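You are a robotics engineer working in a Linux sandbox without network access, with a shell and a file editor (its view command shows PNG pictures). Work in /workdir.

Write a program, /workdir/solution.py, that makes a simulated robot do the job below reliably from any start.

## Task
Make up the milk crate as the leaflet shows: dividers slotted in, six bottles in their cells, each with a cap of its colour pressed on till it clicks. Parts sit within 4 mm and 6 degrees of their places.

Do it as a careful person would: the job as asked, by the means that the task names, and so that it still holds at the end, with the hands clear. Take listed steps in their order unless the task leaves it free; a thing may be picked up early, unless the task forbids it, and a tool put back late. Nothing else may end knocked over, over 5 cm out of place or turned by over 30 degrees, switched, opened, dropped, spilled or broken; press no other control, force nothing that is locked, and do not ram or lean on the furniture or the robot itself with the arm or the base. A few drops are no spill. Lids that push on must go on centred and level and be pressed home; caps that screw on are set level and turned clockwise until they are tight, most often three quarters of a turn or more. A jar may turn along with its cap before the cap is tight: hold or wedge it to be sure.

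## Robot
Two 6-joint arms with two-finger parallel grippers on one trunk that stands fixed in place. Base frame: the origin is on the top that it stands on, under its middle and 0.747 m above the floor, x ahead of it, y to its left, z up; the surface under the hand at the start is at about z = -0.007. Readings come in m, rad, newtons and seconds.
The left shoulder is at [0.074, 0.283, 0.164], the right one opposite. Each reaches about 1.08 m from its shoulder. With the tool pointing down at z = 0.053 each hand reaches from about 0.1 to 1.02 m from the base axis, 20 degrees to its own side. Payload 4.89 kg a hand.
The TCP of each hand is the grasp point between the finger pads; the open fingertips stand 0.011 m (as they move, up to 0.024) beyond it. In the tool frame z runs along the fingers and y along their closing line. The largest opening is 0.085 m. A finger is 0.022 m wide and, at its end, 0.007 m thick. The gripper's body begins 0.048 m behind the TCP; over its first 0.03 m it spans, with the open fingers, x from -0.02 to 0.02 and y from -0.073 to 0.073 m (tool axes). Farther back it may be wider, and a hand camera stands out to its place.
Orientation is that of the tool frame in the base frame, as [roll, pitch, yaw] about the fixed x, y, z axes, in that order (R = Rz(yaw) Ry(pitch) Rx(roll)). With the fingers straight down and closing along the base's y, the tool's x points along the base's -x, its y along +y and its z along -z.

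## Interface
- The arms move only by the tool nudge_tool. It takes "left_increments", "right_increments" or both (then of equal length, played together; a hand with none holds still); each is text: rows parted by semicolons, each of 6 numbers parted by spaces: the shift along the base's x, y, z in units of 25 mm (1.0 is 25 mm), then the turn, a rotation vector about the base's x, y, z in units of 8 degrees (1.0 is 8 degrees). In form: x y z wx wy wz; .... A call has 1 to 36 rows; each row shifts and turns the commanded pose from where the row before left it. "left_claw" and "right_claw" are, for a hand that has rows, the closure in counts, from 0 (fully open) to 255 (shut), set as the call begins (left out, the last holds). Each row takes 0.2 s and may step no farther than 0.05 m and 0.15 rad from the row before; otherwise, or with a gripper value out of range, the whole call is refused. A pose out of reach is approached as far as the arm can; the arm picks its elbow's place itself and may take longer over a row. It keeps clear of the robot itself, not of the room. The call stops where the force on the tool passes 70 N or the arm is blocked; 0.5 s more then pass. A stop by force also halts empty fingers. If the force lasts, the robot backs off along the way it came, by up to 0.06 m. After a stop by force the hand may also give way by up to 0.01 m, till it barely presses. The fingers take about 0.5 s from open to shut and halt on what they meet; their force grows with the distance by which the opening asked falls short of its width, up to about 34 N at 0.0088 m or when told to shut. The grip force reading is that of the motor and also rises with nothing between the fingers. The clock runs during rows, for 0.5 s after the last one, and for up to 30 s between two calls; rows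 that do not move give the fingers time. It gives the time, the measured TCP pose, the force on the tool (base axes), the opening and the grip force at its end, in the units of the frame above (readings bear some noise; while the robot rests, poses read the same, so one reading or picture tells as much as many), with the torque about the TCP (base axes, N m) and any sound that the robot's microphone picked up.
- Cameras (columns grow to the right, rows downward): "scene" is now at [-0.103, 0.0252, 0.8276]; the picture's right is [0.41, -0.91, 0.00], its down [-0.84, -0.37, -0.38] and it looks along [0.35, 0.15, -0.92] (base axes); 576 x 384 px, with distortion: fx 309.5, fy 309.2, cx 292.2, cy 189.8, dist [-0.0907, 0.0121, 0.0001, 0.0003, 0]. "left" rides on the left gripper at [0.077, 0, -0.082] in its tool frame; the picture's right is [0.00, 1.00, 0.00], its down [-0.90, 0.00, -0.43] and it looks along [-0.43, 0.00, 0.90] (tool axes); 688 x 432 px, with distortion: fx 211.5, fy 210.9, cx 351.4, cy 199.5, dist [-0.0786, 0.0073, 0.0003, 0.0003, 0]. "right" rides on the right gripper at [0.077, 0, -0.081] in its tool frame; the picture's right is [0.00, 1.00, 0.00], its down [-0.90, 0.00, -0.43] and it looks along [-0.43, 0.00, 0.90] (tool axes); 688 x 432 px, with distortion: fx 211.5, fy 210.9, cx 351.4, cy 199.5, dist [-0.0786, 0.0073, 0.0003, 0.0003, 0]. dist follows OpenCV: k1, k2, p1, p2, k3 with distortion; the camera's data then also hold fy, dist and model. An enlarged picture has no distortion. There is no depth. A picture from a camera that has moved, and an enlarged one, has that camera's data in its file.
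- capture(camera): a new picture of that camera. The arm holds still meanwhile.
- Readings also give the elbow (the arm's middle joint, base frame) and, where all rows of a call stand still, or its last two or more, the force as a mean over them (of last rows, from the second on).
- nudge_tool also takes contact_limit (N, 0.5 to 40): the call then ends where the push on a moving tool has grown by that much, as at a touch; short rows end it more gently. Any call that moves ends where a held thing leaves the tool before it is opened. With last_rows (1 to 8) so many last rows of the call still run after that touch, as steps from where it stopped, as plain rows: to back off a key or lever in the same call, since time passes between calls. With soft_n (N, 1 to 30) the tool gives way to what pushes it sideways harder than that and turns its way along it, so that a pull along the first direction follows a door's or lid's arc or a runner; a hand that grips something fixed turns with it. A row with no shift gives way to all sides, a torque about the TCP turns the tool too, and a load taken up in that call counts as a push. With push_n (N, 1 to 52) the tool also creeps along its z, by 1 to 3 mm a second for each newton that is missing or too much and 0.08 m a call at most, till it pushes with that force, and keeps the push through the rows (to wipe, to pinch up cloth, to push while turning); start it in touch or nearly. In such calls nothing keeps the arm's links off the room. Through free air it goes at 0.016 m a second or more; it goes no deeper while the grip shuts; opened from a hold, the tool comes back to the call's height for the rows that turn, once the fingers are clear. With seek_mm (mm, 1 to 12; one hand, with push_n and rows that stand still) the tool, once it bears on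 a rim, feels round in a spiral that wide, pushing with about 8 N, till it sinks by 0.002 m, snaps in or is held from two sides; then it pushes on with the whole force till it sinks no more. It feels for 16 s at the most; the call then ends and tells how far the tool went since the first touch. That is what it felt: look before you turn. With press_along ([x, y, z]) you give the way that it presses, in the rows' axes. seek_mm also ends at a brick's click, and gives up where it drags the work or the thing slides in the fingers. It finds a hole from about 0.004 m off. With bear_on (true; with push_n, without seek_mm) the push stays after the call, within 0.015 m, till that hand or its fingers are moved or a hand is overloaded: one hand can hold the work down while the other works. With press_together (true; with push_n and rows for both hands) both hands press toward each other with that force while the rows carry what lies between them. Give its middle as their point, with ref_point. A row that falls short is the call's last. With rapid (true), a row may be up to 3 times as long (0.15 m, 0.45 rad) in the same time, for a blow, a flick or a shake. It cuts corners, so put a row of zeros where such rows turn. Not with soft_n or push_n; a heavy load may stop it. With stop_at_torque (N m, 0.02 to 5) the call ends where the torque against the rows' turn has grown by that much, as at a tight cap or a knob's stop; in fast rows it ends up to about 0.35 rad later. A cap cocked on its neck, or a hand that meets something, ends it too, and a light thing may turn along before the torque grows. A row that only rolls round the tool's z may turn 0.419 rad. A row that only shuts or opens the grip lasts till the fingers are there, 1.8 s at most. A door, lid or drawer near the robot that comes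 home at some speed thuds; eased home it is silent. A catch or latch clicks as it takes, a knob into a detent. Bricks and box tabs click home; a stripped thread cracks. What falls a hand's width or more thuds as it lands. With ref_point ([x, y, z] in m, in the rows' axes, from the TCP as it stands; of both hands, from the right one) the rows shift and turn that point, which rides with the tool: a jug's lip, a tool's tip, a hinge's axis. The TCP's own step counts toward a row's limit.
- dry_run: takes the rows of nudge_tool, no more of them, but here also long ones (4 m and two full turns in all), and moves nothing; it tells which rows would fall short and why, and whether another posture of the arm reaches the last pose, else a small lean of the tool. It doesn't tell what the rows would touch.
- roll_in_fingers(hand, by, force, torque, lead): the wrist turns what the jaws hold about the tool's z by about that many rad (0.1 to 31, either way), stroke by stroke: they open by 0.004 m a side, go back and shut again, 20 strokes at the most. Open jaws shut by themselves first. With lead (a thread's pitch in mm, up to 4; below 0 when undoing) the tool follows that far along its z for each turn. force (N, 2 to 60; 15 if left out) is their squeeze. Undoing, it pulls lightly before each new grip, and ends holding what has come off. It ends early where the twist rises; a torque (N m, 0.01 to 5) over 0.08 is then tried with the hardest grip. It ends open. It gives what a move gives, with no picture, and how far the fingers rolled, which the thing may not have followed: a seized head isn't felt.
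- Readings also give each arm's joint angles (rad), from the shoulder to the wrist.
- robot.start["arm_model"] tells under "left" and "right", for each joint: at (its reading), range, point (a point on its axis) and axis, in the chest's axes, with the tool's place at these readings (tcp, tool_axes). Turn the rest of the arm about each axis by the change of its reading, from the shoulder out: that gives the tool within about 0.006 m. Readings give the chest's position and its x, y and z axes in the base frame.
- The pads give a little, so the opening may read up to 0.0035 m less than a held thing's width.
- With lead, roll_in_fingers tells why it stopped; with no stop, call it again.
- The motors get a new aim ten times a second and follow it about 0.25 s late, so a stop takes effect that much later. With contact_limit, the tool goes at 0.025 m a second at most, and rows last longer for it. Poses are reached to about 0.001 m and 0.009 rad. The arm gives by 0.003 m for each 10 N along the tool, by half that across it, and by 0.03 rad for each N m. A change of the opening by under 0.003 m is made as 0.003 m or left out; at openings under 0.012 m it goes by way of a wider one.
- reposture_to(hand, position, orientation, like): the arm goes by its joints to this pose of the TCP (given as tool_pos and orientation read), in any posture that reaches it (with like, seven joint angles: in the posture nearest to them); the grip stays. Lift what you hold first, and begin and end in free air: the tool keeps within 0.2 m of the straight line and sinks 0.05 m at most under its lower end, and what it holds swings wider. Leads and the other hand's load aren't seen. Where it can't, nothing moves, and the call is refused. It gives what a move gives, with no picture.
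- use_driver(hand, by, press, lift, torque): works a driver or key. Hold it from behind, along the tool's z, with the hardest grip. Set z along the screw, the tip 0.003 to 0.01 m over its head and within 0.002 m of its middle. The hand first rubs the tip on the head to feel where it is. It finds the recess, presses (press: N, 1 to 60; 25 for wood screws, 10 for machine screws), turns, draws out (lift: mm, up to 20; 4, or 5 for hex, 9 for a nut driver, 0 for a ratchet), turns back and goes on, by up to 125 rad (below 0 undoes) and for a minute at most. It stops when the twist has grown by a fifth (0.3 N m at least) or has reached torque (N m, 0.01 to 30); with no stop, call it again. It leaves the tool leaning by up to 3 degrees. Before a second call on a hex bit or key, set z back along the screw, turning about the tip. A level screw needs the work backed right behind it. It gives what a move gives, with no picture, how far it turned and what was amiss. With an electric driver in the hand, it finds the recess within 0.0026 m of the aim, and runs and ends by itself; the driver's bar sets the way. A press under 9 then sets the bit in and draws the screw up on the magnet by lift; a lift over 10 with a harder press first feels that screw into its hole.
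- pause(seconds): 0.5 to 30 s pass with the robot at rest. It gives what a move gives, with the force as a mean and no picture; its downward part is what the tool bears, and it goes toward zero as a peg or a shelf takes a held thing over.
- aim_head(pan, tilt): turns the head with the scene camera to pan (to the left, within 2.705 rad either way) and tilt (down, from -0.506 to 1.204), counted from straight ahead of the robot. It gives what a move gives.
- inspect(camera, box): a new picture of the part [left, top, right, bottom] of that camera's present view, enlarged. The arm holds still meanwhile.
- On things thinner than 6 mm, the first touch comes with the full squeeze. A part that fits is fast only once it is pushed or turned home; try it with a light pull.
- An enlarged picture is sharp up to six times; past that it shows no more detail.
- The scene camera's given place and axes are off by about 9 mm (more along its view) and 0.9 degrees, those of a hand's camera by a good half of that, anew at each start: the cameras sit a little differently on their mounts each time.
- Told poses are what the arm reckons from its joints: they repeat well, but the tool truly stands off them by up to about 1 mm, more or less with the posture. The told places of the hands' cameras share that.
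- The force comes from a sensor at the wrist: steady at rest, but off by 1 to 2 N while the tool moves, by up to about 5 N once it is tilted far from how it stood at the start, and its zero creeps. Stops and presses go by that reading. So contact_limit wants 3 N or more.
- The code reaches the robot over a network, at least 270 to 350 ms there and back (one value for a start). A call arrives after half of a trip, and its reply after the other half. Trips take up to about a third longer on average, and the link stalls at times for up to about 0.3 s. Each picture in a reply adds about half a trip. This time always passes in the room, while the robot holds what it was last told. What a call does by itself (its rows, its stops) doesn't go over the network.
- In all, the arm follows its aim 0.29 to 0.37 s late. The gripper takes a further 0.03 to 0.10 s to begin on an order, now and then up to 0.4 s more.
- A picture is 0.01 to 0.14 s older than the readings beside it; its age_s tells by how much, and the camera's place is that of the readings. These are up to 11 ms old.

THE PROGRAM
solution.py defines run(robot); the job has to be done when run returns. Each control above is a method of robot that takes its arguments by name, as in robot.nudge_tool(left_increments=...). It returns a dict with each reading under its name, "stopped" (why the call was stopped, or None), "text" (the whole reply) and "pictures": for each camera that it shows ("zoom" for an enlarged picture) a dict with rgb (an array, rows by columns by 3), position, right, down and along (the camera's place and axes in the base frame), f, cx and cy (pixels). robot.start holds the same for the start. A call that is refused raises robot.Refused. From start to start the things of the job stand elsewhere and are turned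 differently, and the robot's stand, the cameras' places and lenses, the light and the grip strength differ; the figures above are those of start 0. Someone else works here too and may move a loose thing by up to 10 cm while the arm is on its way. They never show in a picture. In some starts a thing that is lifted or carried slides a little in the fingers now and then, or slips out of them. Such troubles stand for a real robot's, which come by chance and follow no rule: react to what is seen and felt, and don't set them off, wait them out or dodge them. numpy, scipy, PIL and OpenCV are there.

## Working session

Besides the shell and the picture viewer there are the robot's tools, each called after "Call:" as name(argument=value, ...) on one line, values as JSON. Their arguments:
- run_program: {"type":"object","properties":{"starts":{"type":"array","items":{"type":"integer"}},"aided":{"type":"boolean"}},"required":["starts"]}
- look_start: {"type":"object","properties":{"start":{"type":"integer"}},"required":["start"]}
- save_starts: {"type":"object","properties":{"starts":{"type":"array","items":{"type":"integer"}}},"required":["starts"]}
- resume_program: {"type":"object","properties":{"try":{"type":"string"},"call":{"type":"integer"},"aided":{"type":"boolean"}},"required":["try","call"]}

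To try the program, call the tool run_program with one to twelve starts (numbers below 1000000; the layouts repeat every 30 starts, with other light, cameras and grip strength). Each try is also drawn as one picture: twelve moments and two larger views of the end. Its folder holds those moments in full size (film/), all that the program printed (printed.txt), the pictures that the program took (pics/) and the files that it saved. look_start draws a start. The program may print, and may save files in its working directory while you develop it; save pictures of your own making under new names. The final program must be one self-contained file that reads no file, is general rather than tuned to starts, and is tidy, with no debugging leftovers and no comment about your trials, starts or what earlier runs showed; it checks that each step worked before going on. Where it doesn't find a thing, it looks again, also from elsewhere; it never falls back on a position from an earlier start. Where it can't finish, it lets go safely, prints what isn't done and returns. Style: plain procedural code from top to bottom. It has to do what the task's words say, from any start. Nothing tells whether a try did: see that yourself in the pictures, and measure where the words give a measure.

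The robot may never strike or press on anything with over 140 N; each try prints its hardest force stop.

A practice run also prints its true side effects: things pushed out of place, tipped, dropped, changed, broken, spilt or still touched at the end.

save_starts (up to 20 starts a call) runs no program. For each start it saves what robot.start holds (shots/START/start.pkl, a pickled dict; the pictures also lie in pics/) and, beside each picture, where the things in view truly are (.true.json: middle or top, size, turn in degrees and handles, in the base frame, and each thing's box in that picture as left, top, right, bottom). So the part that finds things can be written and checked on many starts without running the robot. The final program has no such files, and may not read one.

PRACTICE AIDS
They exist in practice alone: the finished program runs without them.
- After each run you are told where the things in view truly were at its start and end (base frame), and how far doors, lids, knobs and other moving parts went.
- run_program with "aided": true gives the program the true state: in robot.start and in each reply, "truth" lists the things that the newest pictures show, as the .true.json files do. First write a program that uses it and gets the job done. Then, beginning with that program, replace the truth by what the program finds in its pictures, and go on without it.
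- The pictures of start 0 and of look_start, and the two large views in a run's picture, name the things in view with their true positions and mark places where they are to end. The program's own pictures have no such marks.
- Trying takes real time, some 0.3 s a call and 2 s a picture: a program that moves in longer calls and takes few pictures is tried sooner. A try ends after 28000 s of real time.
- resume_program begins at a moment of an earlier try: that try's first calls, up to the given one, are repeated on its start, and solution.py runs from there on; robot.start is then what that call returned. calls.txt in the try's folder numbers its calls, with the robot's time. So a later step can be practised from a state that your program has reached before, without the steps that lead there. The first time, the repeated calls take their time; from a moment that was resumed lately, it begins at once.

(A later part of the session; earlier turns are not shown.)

```bash
cd /workdir && cat mk.sh && wc -l dev/*.py && ls runs | tail -5
```

```text
cd /workdir; cat dev/p?_*.py "$@" > solution.py; python -c "exec(open('solution.py').read())"
   739 dev/aided_solution.py
    19 dev/f_drop.py
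    12 dev/f_grip.py
     3 dev/f_steps.py
    12 dev/p0_head.py
   110 dev/p1_arm.py
   112 dev/p2_things.py
   155 dev/p3_plan.py
    99 dev/p4_move.py
   175 dev/p5_see.py
   255 dev/p6_find.py
   194 dev/p7_grip.py
   126 dev/p8_survey.py
   320 dev/p9_handle.py
    79 dev/pa_main.py
    81 dev/w_trace.py
    34 dev/x1.py
    14 dev/x10.py
    19 dev/x11.py
     9 dev/x12.py
    63 dev/x2.py
    29 dev/x3.py
    54 dev/x4.py
    39 dev/x5.py
   155 dev/x6.py
    30 dev/x7.py
    15 dev/x8.py
    55 dev/x9.py
    42 dev/x_base.py
  3049 total
036_start219
036_start220
036_start222
036_start223
036_start237
```

```bash
cd /workdir && cat dev/p0_head.py dev/p1_arm.py dev/p2_things.py
```

```text
"""Makes up the milk crate: slots the dividers in, stands the bottles in their cells and presses the caps on."""
import itertools
from collections import Counter
from types import SimpleNamespace

import cv2
import numpy as np
from scipy import ndimage
from scipy.optimize import least_squares
from scipy.sparse.csgraph import dijkstra
from scipy.spatial.transform import Rotation

# ---------------------------------------------------------------- the arms' geometry

HANDS = ("left", "right")
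OTHER = {"left": "right", "right": "left"}
MIRROR = {"left": np.array([1.0, -1.0, 1.0]), "right": np.ones(3)}  # the left arm mirrors the right one
UP = np.array([0.0, 0.0, 1.0])
SHOULDER = np.array([0.06, -0.42, 0.164])  # where the right arm's first two axes cross
UPPER_ARM, FOREARM, SIDESTEP, WRIST, HAND = 0.425, 0.392, 0.134, 0.1, 0.242
JOINT_LOW = np.array([-2.9, -1.6, 0.25, -1.1, 0.35, -3.0])
JOINT_HIGH = np.array([2.9, 1.9, 2.8, 4.7, 2.8, 3.0])
FULL_GAP = 0.085


def unit(v):
    return v / np.maximum(np.linalg.norm(v, axis=-1, keepdims=True), 1e-12)


def turn(rotation_vector):
    return Rotation.from_rotvec(rotation_vector).as_matrix()


def turn_between(start, end):
    return Rotation.from_matrix(end @ np.swapaxes(start, -1, -2)).as_rotvec()


def heading(angle):
    return np.array([np.cos(angle), np.sin(angle), 0.0])


def tool_axes(yaw, tilt=0.0):
    """Fingers down with the camera on the side `yaw`; `tilt` swings the fingertips toward that side."""
    x = heading(yaw)
    return np.stack([x, np.cross(-UP, x), -UP], 1) @ turn([0.0, tilt, 0.0])


def forward(hand, joints):
    """TCP, tool axes and the links as capsules (start, end, radius) for one or many sets of joint angles."""
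    q1, q2, q3, q4, q5, q6 = np.moveaxis(np.asarray(joints, float), -1, 0)[..., None]
    out = np.concatenate([np.cos(q1), np.sin(q1), 0 * q1], -1)
    side = np.concatenate([-np.sin(q1), np.cos(q1), 0 * q1], -1)
    pitch = q2 + q3 - q4 + np.pi / 2
    upper, fore, wrist, hang = (np.sin(a) * out + np.cos(a) * UP for a in (q2, q2 + q3, pitch, pitch + np.pi / 2))
    z = hang * np.sin(q5) + side * np.cos(q5)
    x = -wrist * np.cos(q6) - np.cross(z, wrist) * np.sin(q6)
    shoulder = SHOULDER + 0 * out
    elbow = shoulder + UPPER_ARM * upper
    cuff = elbow + FOREARM * fore
    knuckle = cuff + SIDESTEP * side + WRIST * wrist
    links = [(shoulder - 0.15 * UP, shoulder + 0.01 * side, 0.076),
             (shoulder + 0.138 * side - 0.004 * upper, elbow + 0.138 * side, 0.081),
             (elbow + 0.007 * side, cuff + 0.007 * side, 0.06),
             (cuff, cuff + 0.127 * side, 0.05),
             (knuckle - 0.1 * wrist, knuckle, 0.05),
             (knuckle, knuckle + 0.14 * z, 0.046)]
    m = MIRROR[hand]
    x, z = x * m, z * m
    return knuckle * m + HAND * z, np.stack([x, np.cross(z, x), z], -1), [(a * m, b * m, r) for a, b, r in links]


def inverse(hand, position, axes):
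    """Joint angles (elbow up, wrist outward) for one or many poses; NaN where the pose is out of reach."""
    m = MIRROR[hand]
    x, z = axes[..., 0] * m, axes[..., 2] * m
    knuckle = position * m - HAND * z - SHOULDER
    with np.errstate(invalid="ignore", divide="ignore"):
        q1 = np.arctan2(knuckle[..., 1], knuckle[..., 0])
        q1 = q1 - np.arcsin(SIDESTEP / np.hypot(knuckle[..., 0], knuckle[..., 1]))
        q1 = (q1 + np.pi) % (2 * np.pi) - np.pi
        out = np.stack([np.cos(q1), np.sin(q1), 0 * q1], -1)
        side = np.cross(UP, out)
        q5 = np.arccos(np.sum(z * side, -1))
        wrist = unit(np.cross(z, side))
        cuff = knuckle - WRIST * wrist
        reach, rise = np.sum(cuff * out, -1), cuff[..., 2]
        q3 = np.arccos((reach ** 2 + rise ** 2 - UPPER_ARM ** 2 - FOREARM ** 2) / (2 * UPPER_ARM * FOREARM))
        q2 = np.arctan2(reach, rise) - np.arctan2(FOREARM * np.sin(q3), UPPER_ARM + FOREARM * np.cos(q3))
        q4 = q2 + q3 + np.arctan2(wrist[..., 2], np.sum(wrist * out, -1))
        q6 = np.arctan2(-np.sum(x * np.cross(z, wrist), -1), -np.sum(x * wrist, -1))
    return np.stack([q1, q2, q3, q4, q5, q6], -1)


def claw_count(gap):
    return int(round(255 * (1 - np.clip(gap / FULL_GAP, 0, 1))))


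def tip_length(gap):
    """How far the fingertips stand beyond the TCP: the linkage pushes them out as it closes."""
    return float(np.sqrt(0.057 ** 2 - (gap / 2 - 0.005) ** 2) - 0.032)


def hand_balls(gap):
    """The fingers, their linkage and the camera as balls (x, y, z, radius) in the tool frame."""
    tip, y = tip_length(gap), gap / 2
    balls = [(0.08, 0, -0.092, 0.022), (0.05, 0, -0.1, 0.012)]
    for s in (-1, 1):
        for x in (-0.0075, 0.0, 0.0075):
            balls += [(x, s * (y + 0.004), tip - 0.004, 0.004), (x, s * (y + 0.005), tip - 0.014, 0.005),
                      (x, s * (y + 0.007), tip - 0.026, 0.007)]
        for x in (-0.009, 0.009):
            balls += [(x, s * (y + 0.011), tip - 0.044, 0.01), (x, s * (y + 0.024), tip - 0.052, 0.01),
                      (x, s * (y / 2 + 0.038), tip / 2 - 0.068, 0.012), (x, s * (y / 3 + 0.043), -0.08, 0.014)]
    return np.array(balls)


def segment_distance(points, start, end):
    along, offset = end - start, points - start
    share = np.clip(np.sum(offset * along, -1) / np.maximum(np.sum(along * along, -1), 1e-12), 0, 1)
    return np.linalg.norm(offset - share[..., None] * along, axis=-1)


# ---------------------------------------------------------------- the things of the job
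# A thing is a record with a kind, a colour and a pose. Its frame lies in the middle of its foot, z up, x along it.

CRATE = np.array([0.204, 0.14, 0.066])
WALL = 0.008  # the crate's walls and floor, and the rack's floor
CELL = 0.064
BOARDS = {"long divider": np.array([0.186, 0.004, 0.074]), "short divider": np.array([0.122, 0.004, 0.074])}
RACK_PITCH = 0.045
BOTTLE_RADIUS, BOTTLE_HEIGHT, NECK_RADIUS = 0.028, 0.146, 0.018
CAP_RADIUS, CAP_HEIGHT = 0.022, 0.014
LEVEL, ON_ITS_SIDE, UPSIDE_DOWN = turn(np.outer([0, np.pi / 2, np.pi], [1, 0, 0]))
HALF_CIRCLE = turn(np.outer(np.arange(12) * np.pi / 12, UP))


def block(size, foot=0.0, ahead=0.0):
    return False, np.array([0.0, ahead, foot + size[2] / 2]), LEVEL, np.array(size) / 2


def drum(radius, foot, top):
    return True, np.array([0.0, 0.0, (foot + top) / 2]), LEVEL, np.array([radius, radius, (top - foot) / 2])


def sheet(width, length, across, up):
    """A patch of the leaflet, which leans back from its foot line."""
    axes = turn([np.pi / 3, 0.0, 0.0])
    return False, axes @ [across, up, 0.0], axes, np.array([width, length, 0.002]) / 2


# What each kind fills, as solids (is round, middle, axes, half sizes).
SOLIDS = {
    "crate": [block(CRATE)],
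    "rack": [block([0.12, 0.12, 0.024])],
    "leaflet": [sheet(0.42, 0.305, 0.0, 0.152), block([0.42, 0.19, 0.02], ahead=0.11),
                block([1.6, 0.5, 0.28], ahead=0.53)],  # with its foot, and the laden counter behind it
    "long divider": [block(BOARDS["long divider"])],
    "short divider": [block(BOARDS["short divider"])],
    "bottle": [drum(BOTTLE_RADIUS, 0, 0.105), drum(0.023, 0.105, 0.12), drum(NECK_RADIUS, 0.12, BOTTLE_HEIGHT)],
    "cap": [drum(CAP_RADIUS, 0, CAP_HEIGHT)],
}
MAST = [
    drum(0.046, 0.0, 0.075),
    block([0.18, 0.046, 0.025], 0.075),
    (True, np.array([-0.0875, 0.0, 0.45]), turn([0.0, -0.245, 0.0]), np.array([0.02, 0.02, 0.37])),
    (False, np.array([-0.13, 0.0, 0.84]), LEVEL, np.array([0.08, 0.1, 0.07])),
]
BASE_PLATES = [(False, np.array([0.06, y, 0.0]), LEVEL, np.array([0.09, 0.09, 0.004])) for y in (-0.42, 0.42)]


def new_thing(kind, position, axes=LEVEL, colour="wood", home=None):
    """`home` is the rack or the crate, where the thing stands in one. It is `done` once checked at its place."""
    return SimpleNamespace(kind=kind, colour=colour, position=np.array(position, float), axes=axes, home=home,
                           done=False)


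def yaw_of(axes):
    return np.arctan2(axes[1, 0], axes[0, 0])


def is_upright(thing):
    return thing.axes[2, 2] > 0.9


def is_lying_bottle(thing):
    return thing.kind == "bottle" and not is_upright(thing)


def is_fallen_board(thing):
    return thing.kind in BOARDS and thing.home is None


def without(things, thing):
    return [other for other in things if other is not thing]


def in_base(thing, points):
    return thing.position + np.asarray(points) @ thing.axes.T


def middle_of(thing):
    return in_base(thing, SOLIDS[thing.kind][0][1])


def solids_of(things):
    return [(is_round, in_base(thing, middle), thing.axes @ axes, half)
            for thing in things for is_round, middle, axes, half in SOLIDS[thing.kind]]


def solid_distance(points, solids):
    """The distance from each point to the nearest of the solids (below zero inside)."""
    nearest = np.full(points.shape[:-1], 9.0)
    for is_round, middle, axes, half in solids:
        x, y, z = np.moveaxis(np.abs((points - middle) @ axes), -1, 0)
        beyond = [np.hypot(x, y) - half[0], z - half[2]] if is_round else [x - half[0], y - half[1], z - half[2]]
        outside = np.sqrt(sum(np.maximum(b, 0) ** 2 for b in beyond))
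        nearest = np.minimum(nearest, outside + np.minimum(np.max(beyond, 0), 0))
    return nearest


def load_balls(kind, hold):
    """A thing that is held at this pose in the tool frame, as balls (x, y, z, radius)."""
    if kind in BOARDS:
        half = BOARDS[kind][0] / 2 - 0.003
        balls = [(x, 0, z, 0.003) for x in np.linspace(-half, half, 9) for z in (0.003, 0.037, 0.071)]
    elif kind == "bottle":
        balls = [(0, 0, z, BOTTLE_RADIUS) for z in (0.028, 0.05, 0.07, 0.09)] + [(0, 0, 0.13, 0.02)]
        balls += [(*(0.022 * heading(a) + 0.006 * UP), 0.006) for a in np.arange(8) * np.pi / 4]
    else:
        balls = [(*(0.015 * heading(a) + 0.007 * UP), 0.007) for a in np.arange(8) * np.pi / 4]
    balls = np.array(balls)
    return np.c_[in_base(hold, balls[:, :3]), balls[:, 3]]
```

```bash
cd /workdir && cat dev/p3_plan.py dev/p4_move.py
```

```text
# ---------------------------------------------------------------- planning free ways

BALLS_PER_LINK = (0, 10, 9, 4, 3, 6)
LINK_OF_BALL = np.repeat(np.arange(6), BALLS_PER_LINK)
TRAVEL_MARGIN, SHOULDER_MARGIN, ROBOT_MARGIN = 0.025, 0.006, 0.011


def arm_balls(hand, joints, tool_balls):
    """Middles (poses, balls, 3) and radii of the balls that cover the arm and what rides on its tool."""
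    position, axes, links = forward(hand, np.atleast_2d(joints))
    middles = [a + (b - a) * t for (a, b, _), n in zip(links, BALLS_PER_LINK) for t in np.linspace(0, 1, n)]
    riding = position[:, None] + tool_balls[:, :3] @ np.swapaxes(axes, 1, 2)
    radii = np.r_[np.repeat([r for _, _, r in links], BALLS_PER_LINK), tool_balls[:, 3]]
    return np.concatenate([np.stack(middles, 1), riding], 1), radii, links


def room_left(hand, joints, tool_balls, solids, floor):
    """For each pose and ball: the room to the solids and the floor, and the room to spare to the robot itself."""
    middles, radii, links = arm_balls(hand, joints, tool_balls)
    link = np.r_[LINK_OF_BALL, np.full(len(tool_balls), 6)]
    room = np.minimum(solid_distance(middles, solids + BASE_PLATES), middles[..., 2] - floor)
    foot, top, radius = forward(OTHER[hand], np.zeros(6))[2][0]
    spare = np.minimum(segment_distance(middles, foot, top) - radius - 0.025, solid_distance(middles, MAST) - 0.02)
    for own, first in ((0, 3), (1, 4), (2, 6)):
        start, end, radius = links[own]
        distance = segment_distance(middles[:, link >= first], start[:, None], end[:, None]) - radius - ROBOT_MARGIN
        spare[:, link >= first] = np.minimum(spare[:, link >= first], distance)
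    return room - radii, spare - radii


def within_limits(joints):
    """Whether the joints are inside their ranges, with the wrist well out from the shoulder's axis."""
    q2, q3, q4 = joints[..., 1], joints[..., 2], joints[..., 3]
    reach = UPPER_ARM * np.sin(q2) + FOREARM * np.sin(q2 + q3) + WRIST * np.cos(q2 + q3 - q4)
    return np.all((joints > JOINT_LOW) & (joints < JOINT_HIGH), -1) & (reach > 0.07)


def arms_apart(hand, middles, radii, other_joints):
    """The room to spare between the balls of one arm, in each of its poses, and the other arm."""
    position, axes, links = forward(OTHER[hand], other_joints)
    links = links[1:] + [(position + axes @ [0.02, 0, -0.08], position - 0.045 * axes[:, 2], 0.115)]
    return np.min([(segment_distance(middles, a, b) - r - radii).min(-1) for a, b, r in links], 0) - ROBOT_MARGIN


def fill_in(corners, step):
    """Joint angles along straight legs between the corners, at most `step` apart."""
    legs = [np.linspace(a, b, int(np.abs(b - a).max() / step) + 2)[1:] for a, b in zip(corners, corners[1:])]
    return np.concatenate([[corners[0]]] + legs)


def swing_range(hand, swing, solids):
    """How far the first joint can turn either way from `swing`: the shoulder sweeps lower than a bottle's top."""
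    swings = swing + np.outer([-1, 1], np.arange(0, 6, 0.02))
    shoulder, _, radius = forward(hand, swings[..., None] * np.eye(6)[0])[2][1]
    room = solid_distance(shoulder, solids) - radius
    steps = np.cumprod(room >= min(SHOULDER_MARGIN, room[0, 0] - 0.001), axis=1).sum(1) - 1
    return swings[0, steps[0]] - 0.01, swings[1, steps[1]] + 0.01


def find_route(job, hand, start, goal, tool_balls, solids, other_joints=None):
    """Corners of a free way in joint angles, or None. No ball needs more room than it has at the two ends."""
    def slack(joints):
        room, spare = room_left(hand, joints, tool_balls, solids, job.table)
        room[:, :2] += TRAVEL_MARGIN - SHOULDER_MARGIN + 0.003
        columns = [room - TRAVEL_MARGIN, spare]
        if other_joints is not None:
            columns.append(arms_apart(hand, *arm_balls(hand, joints, tool_balls)[:2], other_joints)[:, None])
        return np.concatenate(columns, 1)

    def free(joints):
        level = forward(hand, joints)[1][:, 2] @ axes[0, 2] > least_level
        return level & np.all(slack(joints) >= allowed, 1)

    least, most = swing_range(hand, start[0], solids)
    if not least <= goal[0] <= most:
        return None
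    ends = np.array([start, goal])
    positions, axes, _ = forward(hand, ends)
    allowed = np.minimum(slack(ends).min(0) - 0.002, 0)
    keeps_level = len(tool_balls) > len(hand_balls(0)) and axes[0, 2] @ axes[1, 2] > 0.98
    least_level = 0.95 if keeps_level else -1.0
    if free(fill_in(ends, 0.03)).all():
        return ends

    chance = np.random.default_rng(0)
    stops = [(p + rise * UP, a) for p, a in zip(positions, axes) for rise in (0.03, 0.07, 0.12, 0.2)]
    stops += [(p - back * a[:, 2], a) for p, a in zip(positions, axes) for back in (0.05, 0.1)]
    for share in chance.uniform(-0.1, 1.1, 150):
        position, between, _ = forward(hand, start + np.clip(share, 0, 1) * (goal - start))
        spin = yaw_of(between) - yaw_of(axes[0]) + chance.normal(0, 0.4)
        stops.append((position + chance.normal([0, 0, 0.1], [0.09, 0.09, 0.07]),
                      turn(spin * UP) @ axes[0] if keeps_level else between))
    stops = inverse(hand, *map(np.array, zip(*stops)))
    stops = stops[within_limits(stops)]
    corners = np.concatenate([ends, stops[free(stops)][:40] if len(stops) else stops])
    cost = effort(corners[:, None], corners) + 0.15
    checked = set()
    for _ in range(150):
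        before = dijkstra(cost, indices=1, return_predecessors=True)[1]
        if before[0] < 0:
            return None
        way = [0]
        while way[-1] != 1:
            way.append(before[way[-1]])
        for leg in zip(way, way[1:]):
            if leg not in checked and not free(fill_in(corners[list(leg)], 0.03)).all():
                cost[leg] = cost[leg[::-1]] = np.inf
                break
            checked.add(leg)
        else:
            return corners[way]
    return None


def effort(start, goal):
    return np.linalg.norm((goal - start) * [1, 1, 1, 0.5, 0.5, 0.35], axis=-1)


def way_aside(job, hand, swept, tool_balls):
    """A route that takes the other arm clear of these poses of `hand`, or as nearly clear as it can get."""
    other, solids = OTHER[hand], solids_of(job.things)
    now = joints_of(job, other)
    middles, radii, _ = arm_balls(hand, swept, tool_balls[::3])
    apart_now = arms_apart(hand, middles, radii, now).min()
    if apart_now > 0.02:
        return now[None]
    least, most = np.clip(swing_range(other, now[0], solids), -2.0, 1.6)
    rests = [np.array([swing, lean, bend, lean + bend, np.pi / 2, np.clip(now[5], -1.5, 1.5)])
             for swing in np.linspace(least, most, 12)
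             for lean, bend in ((-0.45, 1.75), (-0.8, 1.5), (-0.45, 0.9), (0.2, 1.2))]
    apart = np.array([arms_apart(hand, middles, radii, rest).min() for rest in rests])
    merit = np.minimum(apart, 0.05) - 0.005 * effort(np.array(rests), [-0.3, -0.45, 1.75, 1.3, np.pi / 2, 0])
    for index in np.argsort(-merit)[:12]:
        if apart[index] > apart_now + 0.002:
            route = find_route(job, other, now, rests[index], riding_balls(job, other), solids, joints_of(job, hand))
            if route is not None:
                return route
    return now[None]


def plan_way(job, hand, start, poses, tool_balls, solids):
    """Routes for the other arm, out of the way, and for this one, to the first of the poses; or None."""
    route = find_route(job, hand, start, poses[0], tool_balls, solids)
    if route is None:
        return None
    swept = np.concatenate([fill_in(route, 0.1), poses])
    aside = way_aside(job, hand, swept, tool_balls)
    apart = arms_apart(hand, *arm_balls(hand, swept, tool_balls)[:2], aside[-1])
    if apart[-len(poses):].min() < 0:
        return None
    if apart.min() < 0.005:
        route = find_route(job, hand, start, poses[0], tool_balls, solids, aside[-1])
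    return None if route is None else (aside, route)


# ---------------------------------------------------------------- moving


def tool_pose(job, hand):
    angles = job.reading[hand + "_orientation"]
    return np.array(job.reading[hand + "_tool_pos"]), Rotation.from_euler("xyz", angles).as_matrix()


def joints_of(job, hand):
    return inverse(hand, *job.aim[hand])


def finger_gap(job, hand):
    return job.reading[hand + "_finger_gap"]


def held_thing(job, hand):
    """The thing in the hand, with its pose brought up to date."""
    grip, (position, axes) = job.held[hand], tool_pose(job, hand)
    grip.thing.position, grip.thing.axes = position + axes @ grip.hold.position, axes @ grip.hold.axes
    return grip.thing


def riding_balls(job, hand, gap=0.0):
    grip, balls = job.held[hand], hand_balls(max(gap, finger_gap(job, hand)))
    return np.r_[balls, load_balls(grip.thing.kind, grip.hold)] if grip else balls


def play(job, hand, positions, axes, gap=None, **options):
    """Send the tool through the poses, one a row. Tells whether it got to the last one."""
    if gap is not None:
        options[hand + "_claw"] = claw_count(gap)
    positions = np.concatenate([[job.aim[hand][0]], positions])
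    axes = np.concatenate([[job.aim[hand][1]], axes])
    rows = np.c_[np.diff(positions, axis=0) / 0.025, turn_between(axes[:-1], axes[1:]) / np.radians(8)]
    for first in range(0, len(rows), 36):
        text = "; ".join(" ".join(f"{value:.4f}" for value in row) for row in rows[first:first + 36])
        job.reading = job.robot.nudge_tool(**{hand + "_increments": text}, **options)
        job.heard += str(job.reading.get("heard", ""))
        position, now = tool_pose(job, hand)
        if job.reading["stopped"] or "out of reach" in job.reading["text"]:
            job.aim[hand] = position, now
            if "as much as was asked" in job.reading["text"]:
                line = unit(positions[-1] - positions[0])
                job.aim[hand] = positions[0] + line * (line @ (position - positions[0])), axes[-1]
            return False
    job.aim[hand] = positions[-1], axes[-1]
    return True


def glide(job, hand, position, axes=None, step=0.035, **options):
    """Move the tool in a straight line."""
    start, start_axes = job.aim[hand]
    spin = np.zeros(3) if axes is None else turn_between(start_axes, axes)
    rows = int(max(np.linalg.norm(position - start) / step, np.linalg.norm(spin) / 0.12)) + 1
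    shares = np.arange(1, rows + 1)[:, None] / rows
    return play(job, hand, start + shares * (position - start), turn(shares * spin) @ start_axes, **options)


def set_fingers(job, hand, gap, rows=2):
    position, axes = job.aim[hand]
    play(job, hand, [position] * rows, [axes] * rows, gap)


def follow(job, hand, route, gap=None):
    """Drive along a planned route, easing in and out of each leg."""
    if len(route) < 2:
        return True
    joints = []
    for start, end in zip(route, route[1:]):
        fine = np.linspace(start, end, 41)
        positions, axes, _ = forward(hand, fine)
        rows = np.max([np.linalg.norm(np.diff(positions, axis=0), axis=1) / 0.046,
                       np.linalg.norm(turn_between(axes[:-1], axes[1:]), axis=1) / 0.14,
                       np.abs(np.diff(fine, axis=0)).max(1) / 0.2 + 1e-6], 0)
        rows = np.r_[0, np.cumsum(rows)]
        marks = np.cumsum(np.r_[0.5, np.ones(int(rows[-1])), 0.5])
        joints += [start + share * (end - start)
                   for share in np.interp(marks / marks[-1] * rows[-1], rows, np.linspace(0, 1, 41))]
    arrived = play(job, hand, *forward(hand, np.array(joints))[:2], gap)
    # The commanded pose is never told, so the reckoning of it is drawn toward the readings in free air.
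    (aim, aim_axes), (position, axes) = job.aim[hand], tool_pose(job, hand)
    job.aim[hand] = aim + 0.3 * (position - aim), turn(0.3 * turn_between(aim_axes, axes)) @ aim_axes
    return arrived


def travel(job, hand, position, axes, gap=None, then=()):
    """Go by a free way to the pose, with room made for going on to the positions `then`. Tells whether it got there."""
    now, solids, balls = joints_of(job, hand), solids_of(job.things), riding_balls(job, hand, gap or 0)
    poses = inverse(hand, np.array([position, *then]), axes)
    if not within_limits(poses).all():
        return False
    room, spare = room_left(hand, [now, poses[0]], balls, solids, job.table)
    if spare[1].min() < -0.003 or np.any(room[1] < np.minimum(room[0] - 0.002, 0.002)):
        return False
    plan = plan_way(job, hand, now, poses, balls, solids)
    return plan is not None and follow(job, OTHER[hand], plan[0]) and follow(job, hand, plan[1], gap)
```

```bash
cd /workdir && cat dev/p9_handle.py dev/pa_main.py
```

```text
# ---------------------------------------------------------------- taking and setting
# A place is a pose in the frame of its home, the crate or the rack; without a home it is a pose on the table.

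CAP_SEAT = 0.136  # the foot of a cap that is home, over the foot of its bottle
PRESS_GAP = 0.016
# Heights over its seat at which a thing meets the first and the last edge, and under which it counts as in.
ENTRY = {"cap": (0.01, 0.01, 0.0055), "bottle": (0.074, 0.058, 0.015)}


def occupant(job, kind, position):
    """The thing of this kind that has been set in the crate there."""
    return next((thing for thing in job.things if thing.kind == kind and thing.done and
                 np.linalg.norm((thing.position - position)[:2]) < 0.025), None)


def goal_of(job, place):
    """The place in the base frame. A cap's place follows its bottle."""
    if place.home is None:
        return place
    home = place.home
    goal = new_thing(place.kind, in_base(home, place.position), home.axes @ place.axes, place.colour, home)
    bottle = occupant(job, "bottle", goal.position)
    if place.kind == "cap" and bottle:
        goal.position = bottle.position + CAP_SEAT * UP
    return goal


def place_of(thing):
    frame = thing.home or new_thing("table", np.zeros(3))
    return new_thing(thing.kind, (thing.position - frame.position) @ frame.axes, frame.axes.T @ thing.axes,
                     thing.colour, thing.home)


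def nearest_pose(job, hand, goal, hold):
    """The tool pose, nearest to the present one, at which a thing that is held so has the goal's pose."""
    spin = yaw_of(goal.axes.T @ job.aim[hand][1] @ hold.axes)
    axes = goal.axes @ turn((np.pi * round(spin / np.pi) if goal.kind in BOARDS else spin) * UP) @ hold.axes.T
    return goal.position - axes @ hold.position, axes


def is_holding(job, hand):
    width = job.held[hand].hold.width
    return abs(finger_gap(job, hand) - width) < min(0.005, 0.6 * width)


def feel(job, hand, position, step, force=4):
    """Goes to the position or till something is touched. Tells how far short of it the tool stays."""
    arrived = glide(job, hand, position, step=step, contact_limit=force)
    return 0.0 if arrived else np.linalg.norm(job.aim[hand][0] - position)


def note_rack(job):
    rack = known(job, "rack")
    job.outlines["rack"] = rack_outline([(thing.kind, place_of(thing).position[1])
                                         for thing in job.things if thing.home is rack])


def lose(job, thing):
    """Gives up what was known of a thing's pose, and looks round."""
    job.things = without(job.things, thing)
    if thing.kind in BOARDS:
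        job.things.append(new_thing(thing.kind, np.r_[middle_of(thing)[:2], job.table], ON_ITS_SIDE))
        note_rack(job)
    search(job)


def close_in(job, grip):
    """Brings the open hand over the thing, looking till it is sure of it. Returns the position to grip at, or None."""
    hand, thing = grip.hand, grip.thing
    if is_fallen_board(thing):
        return grip.position if glide(job, hand, grip.position - HOVER * grip.axes[:, 2], grip.axes) else None
    planned = middle_of(thing)
    for looks in range(5):
        before, views = middle_of(thing), [look(job, hand)]
        keep_track(job, views)
        if not measure(job, views, thing.home if thing.kind in BOARDS else thing):
            lose(job, thing)
            return None
        position, axes = nearest_pose(job, hand, thing, grip.hold)
        room = clearance(job, hand, position[None], axes, hand_balls(grip.opening), obstacles(job, thing, thing.home))
        if (room[0] < 0.001 or np.linalg.norm(middle_of(thing) - planned) > 0.015 or
                not glide(job, hand, position - HOVER * axes[:, 2], axes)):
            break
        if looks and np.linalg.norm(middle_of(thing) - before) < 0.003:
            return position
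    rise(job, hand, grip.lookout[2])
    return None


def pinch(job, grip, position):
    """Goes on to the position and shuts the fingers. If they don't close on the thing, they open and come back."""
    hand, start = grip.hand, job.aim[grip.hand][0]
    job.held[hand] = grip
    if feel(job, hand, position, 0.005) < 0.004:
        set_fingers(job, hand, grip.hold.width - 0.014, 3)
    if not is_holding(job, hand):
        job.held[hand] = None
        set_fingers(job, hand, grip.opening)
        glide(job, hand, start)
    return job.held[hand] is not None


def take(job, grip):
    """Grips the thing and lifts it. Tells whether the fingers closed on it."""
    hand = grip.hand
    if not travel(job, hand, grip.lookout, grip.axes, grip.opening, [grip.position, grip.lifted]):
        return False
    position = close_in(job, grip)
    if position is None:
        return False
    if not pinch(job, grip, position):
        rise(job, hand, grip.lookout[2])
        lose(job, grip.thing)
        return False
    job.things, grip.thing.home = without(job.things, grip.thing), None
    note_rack(job)
    if glide(job, hand, position + 0.025 * UP, step=0.01):
        rise(job, hand, grip.lifted[2])
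    return True


def hand_over(job, grip):
    """Passes a thing from a makeshift hold to the other hand, which takes it rightly. Tells whether that worked."""
    giver, taker = grip.hand, OTHER[grip.hand]
    for position, axes, second in meetings(job, grip, joints_of(job, giver))[:6]:
        if not is_holding(job, giver) or not travel(job, giver, position, axes):
            continue
        ready = inverse(taker, second.position - STAND_OFF * second.axes[:, 2], second.axes)
        route = find_route(job, taker, joints_of(job, taker), ready, riding_balls(job, taker, second.opening),
                           solids_of(job.things + [held_thing(job, giver)]), joints_of(job, giver))
        if route is not None and follow(job, taker, route, second.opening) and pinch(job, second, second.position):
            job.held[giver] = None
            set_fingers(job, giver, grip.opening)
            glide(job, giver, position - STAND_OFF * axes[:, 2], step=0.02)
            return True
    return False


def measure_hold(job, view, grip):
    """Fits where a cap or a bottle's neck lies between the fingers: it may have slid there."""
    thing, (position, axes) = held_thing(job, grip.hand), tool_pose(job, grip.hand)
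    cues = [([view], [field(job, view, name)], edges) for name, edges in landmarks(job, thing).items()]
    score, pose = refine(job, cues, (thing.position, thing.axes), [0.003, 0.0007, 0.003, 0, 0.025, 0],
                         (0.008, 0.0015), axes)
    if score > 0.3:
        grip.hold.position, grip.hold.axes = (pose[0] - position) @ axes * [1, 0, 1], axes.T @ pose[1]


def square_up(job, hand, seat):
    """Pushes a held divider's foot on a wall of the crate. That levels it in the fingers and tells how low it hangs."""
    crate, axes = known(job, "crate"), job.aim[hand][1]
    across = axes[:, 1]
    middle = seat + across * (across @ (crate.position - seat)) + (CRATE[2] - WALL) * UP
    walls = middle + np.outer([-1, 1], across * (np.abs(across @ crate.axes).round() @ (CRATE - 0.007) / 2))
    room = clearance(job, hand, walls, axes, hand_balls(0.004), obstacles(job, job.held[hand].thing, crate))
    wall = walls[np.argmax(np.minimum(room, 0.02) - 0.01 * np.linalg.norm(walls - seat, axis=1))]
    if room.max() > 0.003 and travel(job, hand, wall + 0.05 * UP, axes, then=[wall]):
        feel(job, hand, wall + 0.004 * UP, 0.005)
        feel(job, hand, job.aim[hand][0] - 0.016 * UP, 0.0015, 19)
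        sag = (tool_pose(job, hand)[0][2] - wall[2]) * UP
        glide(job, hand, wall + sag + 0.032 * UP)
        return seat + sag
    return seat


def slot_in(job, hand, seat):
    """Feels the held divider into its seat, and steps along where an end lands on the rim. Tells whether it is in."""
    hold, axes, rim = job.held[hand].hold, job.aim[hand][1], CRATE[2] - WALL
    if not glide(job, hand, seat + 0.09 * UP, step=0.02):
        return False
    free, edge = job.reading, rim
    feel(job, hand, seat + (rim + 0.004) * UP, 0.004)
    for _ in range(8):
        stopped = feel(job, hand, seat + (edge - 0.004) * UP, 0.0006)
        height = job.aim[hand][0][2] - seat[2]
        if stopped:
            glide(job, hand, job.aim[hand][0] - 0.0012 * UP)
        # The torque about its middle tells which end bears, even under a push too light to stop the arm.
        force, torque = (np.subtract(job.reading[hand + key], free[hand + key]) for key in ("_force", "_torque"))
        bearing = np.cross(UP, torque) @ axes[:, 0] - force[2] * hold.position[0]
        if not stopped and abs(bearing) < 0.08:
            return feel(job, hand, seat - 0.005 * UP, 0.0036) < 0.01 and is_holding(job, hand)
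        above, step = seat + (height + 0.003) * UP, np.array([0.0016 * np.sign(bearing), 0.0, 0.0])
        seat, hold.position, edge = seat - axes @ step, hold.position + step, min(height, rim)
        if edge < rim - 0.0025:  # it has swung in the fingers, and has to be levelled again
            break
        play(job, hand, [above, above, above - axes @ step], [axes] * 3)
    return False


def lower(job, hand, seat):
    """Feels the held bottle or cap into its seat, stepping aside where it meets an edge. Tells whether it is in."""
    kind, axes, position = job.held[hand].thing.kind, job.aim[hand][1], seat
    edge, last_edge, slack = ENTRY[kind]
    if not glide(job, hand, seat + (edge + 0.018) * UP, step=0.02):
        return False
    for attempt in range(8):
        past = min(edge, last_edge) - 0.004
        for height, step in ((edge + 0.004, 0.004), (past, (edge + 0.004 - past) / 14), (-0.005, last_edge / 16)):
            if job.aim[hand][0][2] > seat[2] + height and feel(job, hand, position + height * UP, step):
                break
        edge = job.aim[hand][0][2] - seat[2]
        if edge < slack or not is_holding(job, hand):
            return is_holding(job, hand)
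        if edge < last_edge - 0.018:
            break
        position = seat + (0.002 + 0.0003 * attempt) * heading(yaw_of(axes) + attempt * 0.8 * np.pi)
        above = job.aim[hand][0] + 0.003 * UP
        play(job, hand, [above, above, np.r_[position[:2], above[2]]], [axes] * 3)
    return False


def release(job, hand, goal):
    grip, job.held[hand] = job.held[hand], None
    set_fingers(job, hand, grip.hold.width + 0.011)
    if goal.kind == "short divider" and goal.home is known(job, "crate"):
        # It swings freely about the long one, so the fingers come near again to comb it straight.
        set_fingers(job, hand, grip.hold.width + 0.0025)
    grip.thing.position, grip.thing.axes, grip.thing.home = goal.position, goal.axes, goal.home
    job.things.append(grip.thing)
    note_rack(job)
    glide(job, hand, job.aim[hand][0] + 0.04 * UP, step=0.012)
    rise(job, hand, max(job.aim[hand][0][2] + 0.03, job.table + CRUISE))


def sight(job, hand, goal):
    """Looks at the held thing and at what it goes into or onto. Tells whether that was found."""
    grip, view = job.held[hand], look(job, hand)
    keep_track(job, [view])
    support = goal.kind == "cap" and occupant(job, "bottle", goal.position) or goal.home
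    view = look_closely(job, view, [grip.thing, support or goal])
    if grip.hold.width in (WIDTH["bottle"], WIDTH["cap"]):
        measure_hold(job, view, grip)
    return not support or measure(job, [view], support)


def put(job, hand, place):
    """Carries the held thing to the place, sets it there and lets go. Tells whether that worked."""
    grip = job.held[hand]
    for _ in range(6 if place.kind in BOARDS else 3):
        goal = goal_of(job, place)
        if not any(is_holding(job, hand) and travel(job, hand, over, axes, then=[position])
                   for position, axes, over in settings(job, grip, goal, joints_of(job, hand))[:8]):
            return False
        if not sight(job, hand, goal):
            search(job)
        elif np.linalg.norm(goal_of(job, place).position - goal.position) < 0.015:
            goal, height = goal_of(job, place), job.aim[hand][0][2]
            position, axes = nearest_pose(job, hand, goal, grip.hold)
            if not glide(job, hand, np.r_[position[:2], height], axes):
                return False
            if place.kind not in BOARDS:
                is_in = lower(job, hand, position) or place.home and not is_holding(job, hand)
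            elif place.home is known(job, "crate"):
                is_in = slot_in(job, hand, square_up(job, hand, position))
            else:
                is_in = slot_in(job, hand, position)
            if is_in:
                release(job, hand, goal)
                return True
            job.snags[hand].append(joints_of(job, hand))
            rise(job, hand, height)
    return False


def let_go(job, hand):
    """Empties the hand: if it still holds its thing, that is set down on whatever is below. Returns the thing."""
    if is_holding(job, hand):
        feel(job, hand, np.r_[job.aim[hand][0][:2], job.table + 0.02], 0.005)
    set_fingers(job, hand, job.held[hand].opening)
    thing, job.held[hand] = held_thing(job, hand), None
    rise(job, hand, job.table + 0.3)
    return thing


def press_home(job, hand, cap):
    """Presses on the middle of a cap with the fingertips till it clicks. Tells whether it is home."""
    finger = SimpleNamespace(thing=cap, hand=hand, hold=new_hold(CAP_HEIGHT * UP, PRESS_GAP, 0.0))
    if not any(travel(job, hand, position + 0.05 * UP, axes, then=[position])
               for position, axes, _ in settings(job, finger, cap, joints_of(job, hand))):
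        return False
    seat = cap.position
    if not measure(job, [look(job, hand)], cap) or np.linalg.norm(cap.position - seat) > 0.008:
        return False
    position, axes = nearest_pose(job, hand, cap, finger.hold)
    glide(job, hand, position + 0.014 * UP, axes, step=0.012, gap=PRESS_GAP)
    job.heard = ""
    proud = feel(job, hand, position - 0.004 * UP, 0.002) - 0.004
    for force in (35, 52):
        if "snap" not in job.heard and proud < 0.007:
            play(job, hand, [job.aim[hand][0]] * 6, [axes] * 6, push_n=force)
    glide(job, hand, job.aim[hand][0] + 0.04 * UP, step=0.015)
    job.aim[hand] = np.r_[job.aim[hand][0][:2], tool_pose(job, hand)[0][2]], axes
    rise(job, hand, position[2] + 0.05)
    return "snap" in job.heard


def sits_well(job, hand, thing, place):
    """Looks whether a divider or a bottle that was let go in the crate has stayed at its place."""
    views = [look_closely(job, look(job, hand), [thing, place.home])]
    measure(job, views, place.home)
    found, now = measure(job, views, thing), place_of(thing)
    return (found and np.linalg.norm(now.position - place.position) < 0.0045 and
            abs(yaw_of(place.axes.T @ now.axes)) < 0.07)


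def transfer(job, grip, place):
    hand, thing, origin = grip.hand, grip.thing, place_of(grip.thing)
    if not take(job, grip):
        job.snags[hand].append(inverse(hand, grip.position, grip.axes))
        return
    if grip.hold.makeshift and hand_over(job, grip):
        hand = OTHER[hand]
    if not job.held[hand].hold.makeshift and put(job, hand, place):
        if place.home:
            thing.done = press_home(job, hand, thing) if thing.kind == "cap" else sits_well(job, hand, thing, place)
    elif not any(put(job, hand, spot) for spot in free_spots(job, thing)[:2 * is_upright(origin)] + [origin]):
        lose(job, let_go(job, hand))


# ---------------------------------------------------------------- the job


def steps_left(job):
    """The empty places of the crate, step by step as the leaflet has them."""
    crate, rows = known(job, "crate"), (CELL / 2, -CELL / 2)
    steps = [[new_thing("long divider", WALL * UP, home=crate)],
             [new_thing("short divider", [x, 0.0, WALL], turn(np.pi / 2 * UP), home=crate) for x in rows],
             *([new_thing("bottle", [x, y, WALL], LEVEL, colour, crate) for colour, x in COLUMNS.items()] for y in rows),
             [new_thing("cap", [x, y, WALL + CAP_SEAT], LEVEL, colour, crate) for colour, x in COLUMNS.items() for y in rows]]
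    steps = [[place for place in step if not occupant(job, place.kind, goal_of(job, place).position)] for step in steps]
    return [step for step in steps if step]


def free_spots(job, thing):
    """A few places on the open table, well apart, that both hands are likely to reach."""
    spots = table_grid(job, (0.32, 0.0), (0.18, 0.36), 0.02)
    room = solid_distance(spots + 0.03 * UP, solids_of(without(job.things, thing)) + MAST)
    bases = np.min([np.linalg.norm((spots - SHOULDER * MIRROR[hand])[:, :2], axis=1) for hand in HANDS], 0)
    chosen = []
    for i in np.argsort(0.1 * np.abs(spots[:, 1]) - np.minimum(room, 0.11)):
        if room[i] > 0.06 and bases[i] > 0.28 and all(np.linalg.norm(spots[i] - spot) > 0.08 for spot in chosen):
            chosen.append(spots[i])
    return [new_thing(thing.kind, spot, LEVEL, thing.colour) for spot in chosen[:5] if thing.kind not in BOARDS]


def advance(job, places):
    """Fills one of the places. Else it stands up or brings nearer a thing for them, or moves one that is in the way."""
    loose = [thing for thing in job.things if not thing.done and thing.kind in WIDTH]
    for board in list(filter(is_fallen_board, loose)):
        if not trace_board(job, board):
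            loose = without(loose, board)
    errands = [(thing, place) for thing in loose for place in places
               if (thing.kind, thing.colour) == (place.kind, place.colour)]
    wanted = [thing for thing in loose if any(thing is other for other, _ in errands)]
    in_the_way = [thing for thing in loose
                  if urgency(thing) or solid_distance(thing.position, solids_of(without(wanted, thing))) < 0.07]
    choice = choose_grip(job, [(thing, place) for thing, place in errands if not is_lying_bottle(thing)])
    for things in (wanted, in_the_way):
        choice = choice or choose_grip(job, [(thing, spot) for thing in things for spot in free_spots(job, thing)])
    if choice:
        transfer(job, *choice)
    return bool(choice)


def make_up(job):
    survey(job)
    patience = 18
    while known(job, "crate") and steps_left(job) and patience > 0:
        steps = steps_left(job)
        for hand in HANDS:
            if hand not in job.calibrated:
                calibrate_hand(job, hand)
        if not advance(job, steps[0]):
            patience -= 2
            search(job)
        if sum(map(len, steps_left(job))) >= sum(map(len, steps)):
            patience -= 1


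def run(robot):
    job = SimpleNamespace(robot=robot, reading=robot.start, heard="", table=-0.005, things=[], outlines=outlines(),
                          held=dict.fromkeys(HANDS), snags={hand: [] for hand in HANDS}, gains={}, calibrated=[],
                          mounts={camera: np.zeros(6) for camera in ("scene", *HANDS)})
    job.aim = {hand: tool_pose(job, hand) for hand in HANDS}
    try:
        make_up(job)
    except robot.Refused as refusal:
        print("The robot refused a move:", refusal)
    for hand in HANDS:
        if job.held[hand]:
            let_go(job, hand)
        rise(job, hand, job.table + 0.3)
    if not known(job, "crate"):
        print("Not done: the crate was not found.")
    elif steps_left(job):
        print("Not done:", ", ".join(f"{place.colour} {place.kind}" for step in steps_left(job) for place in step))
    else:
        print("The crate is made up.")
```

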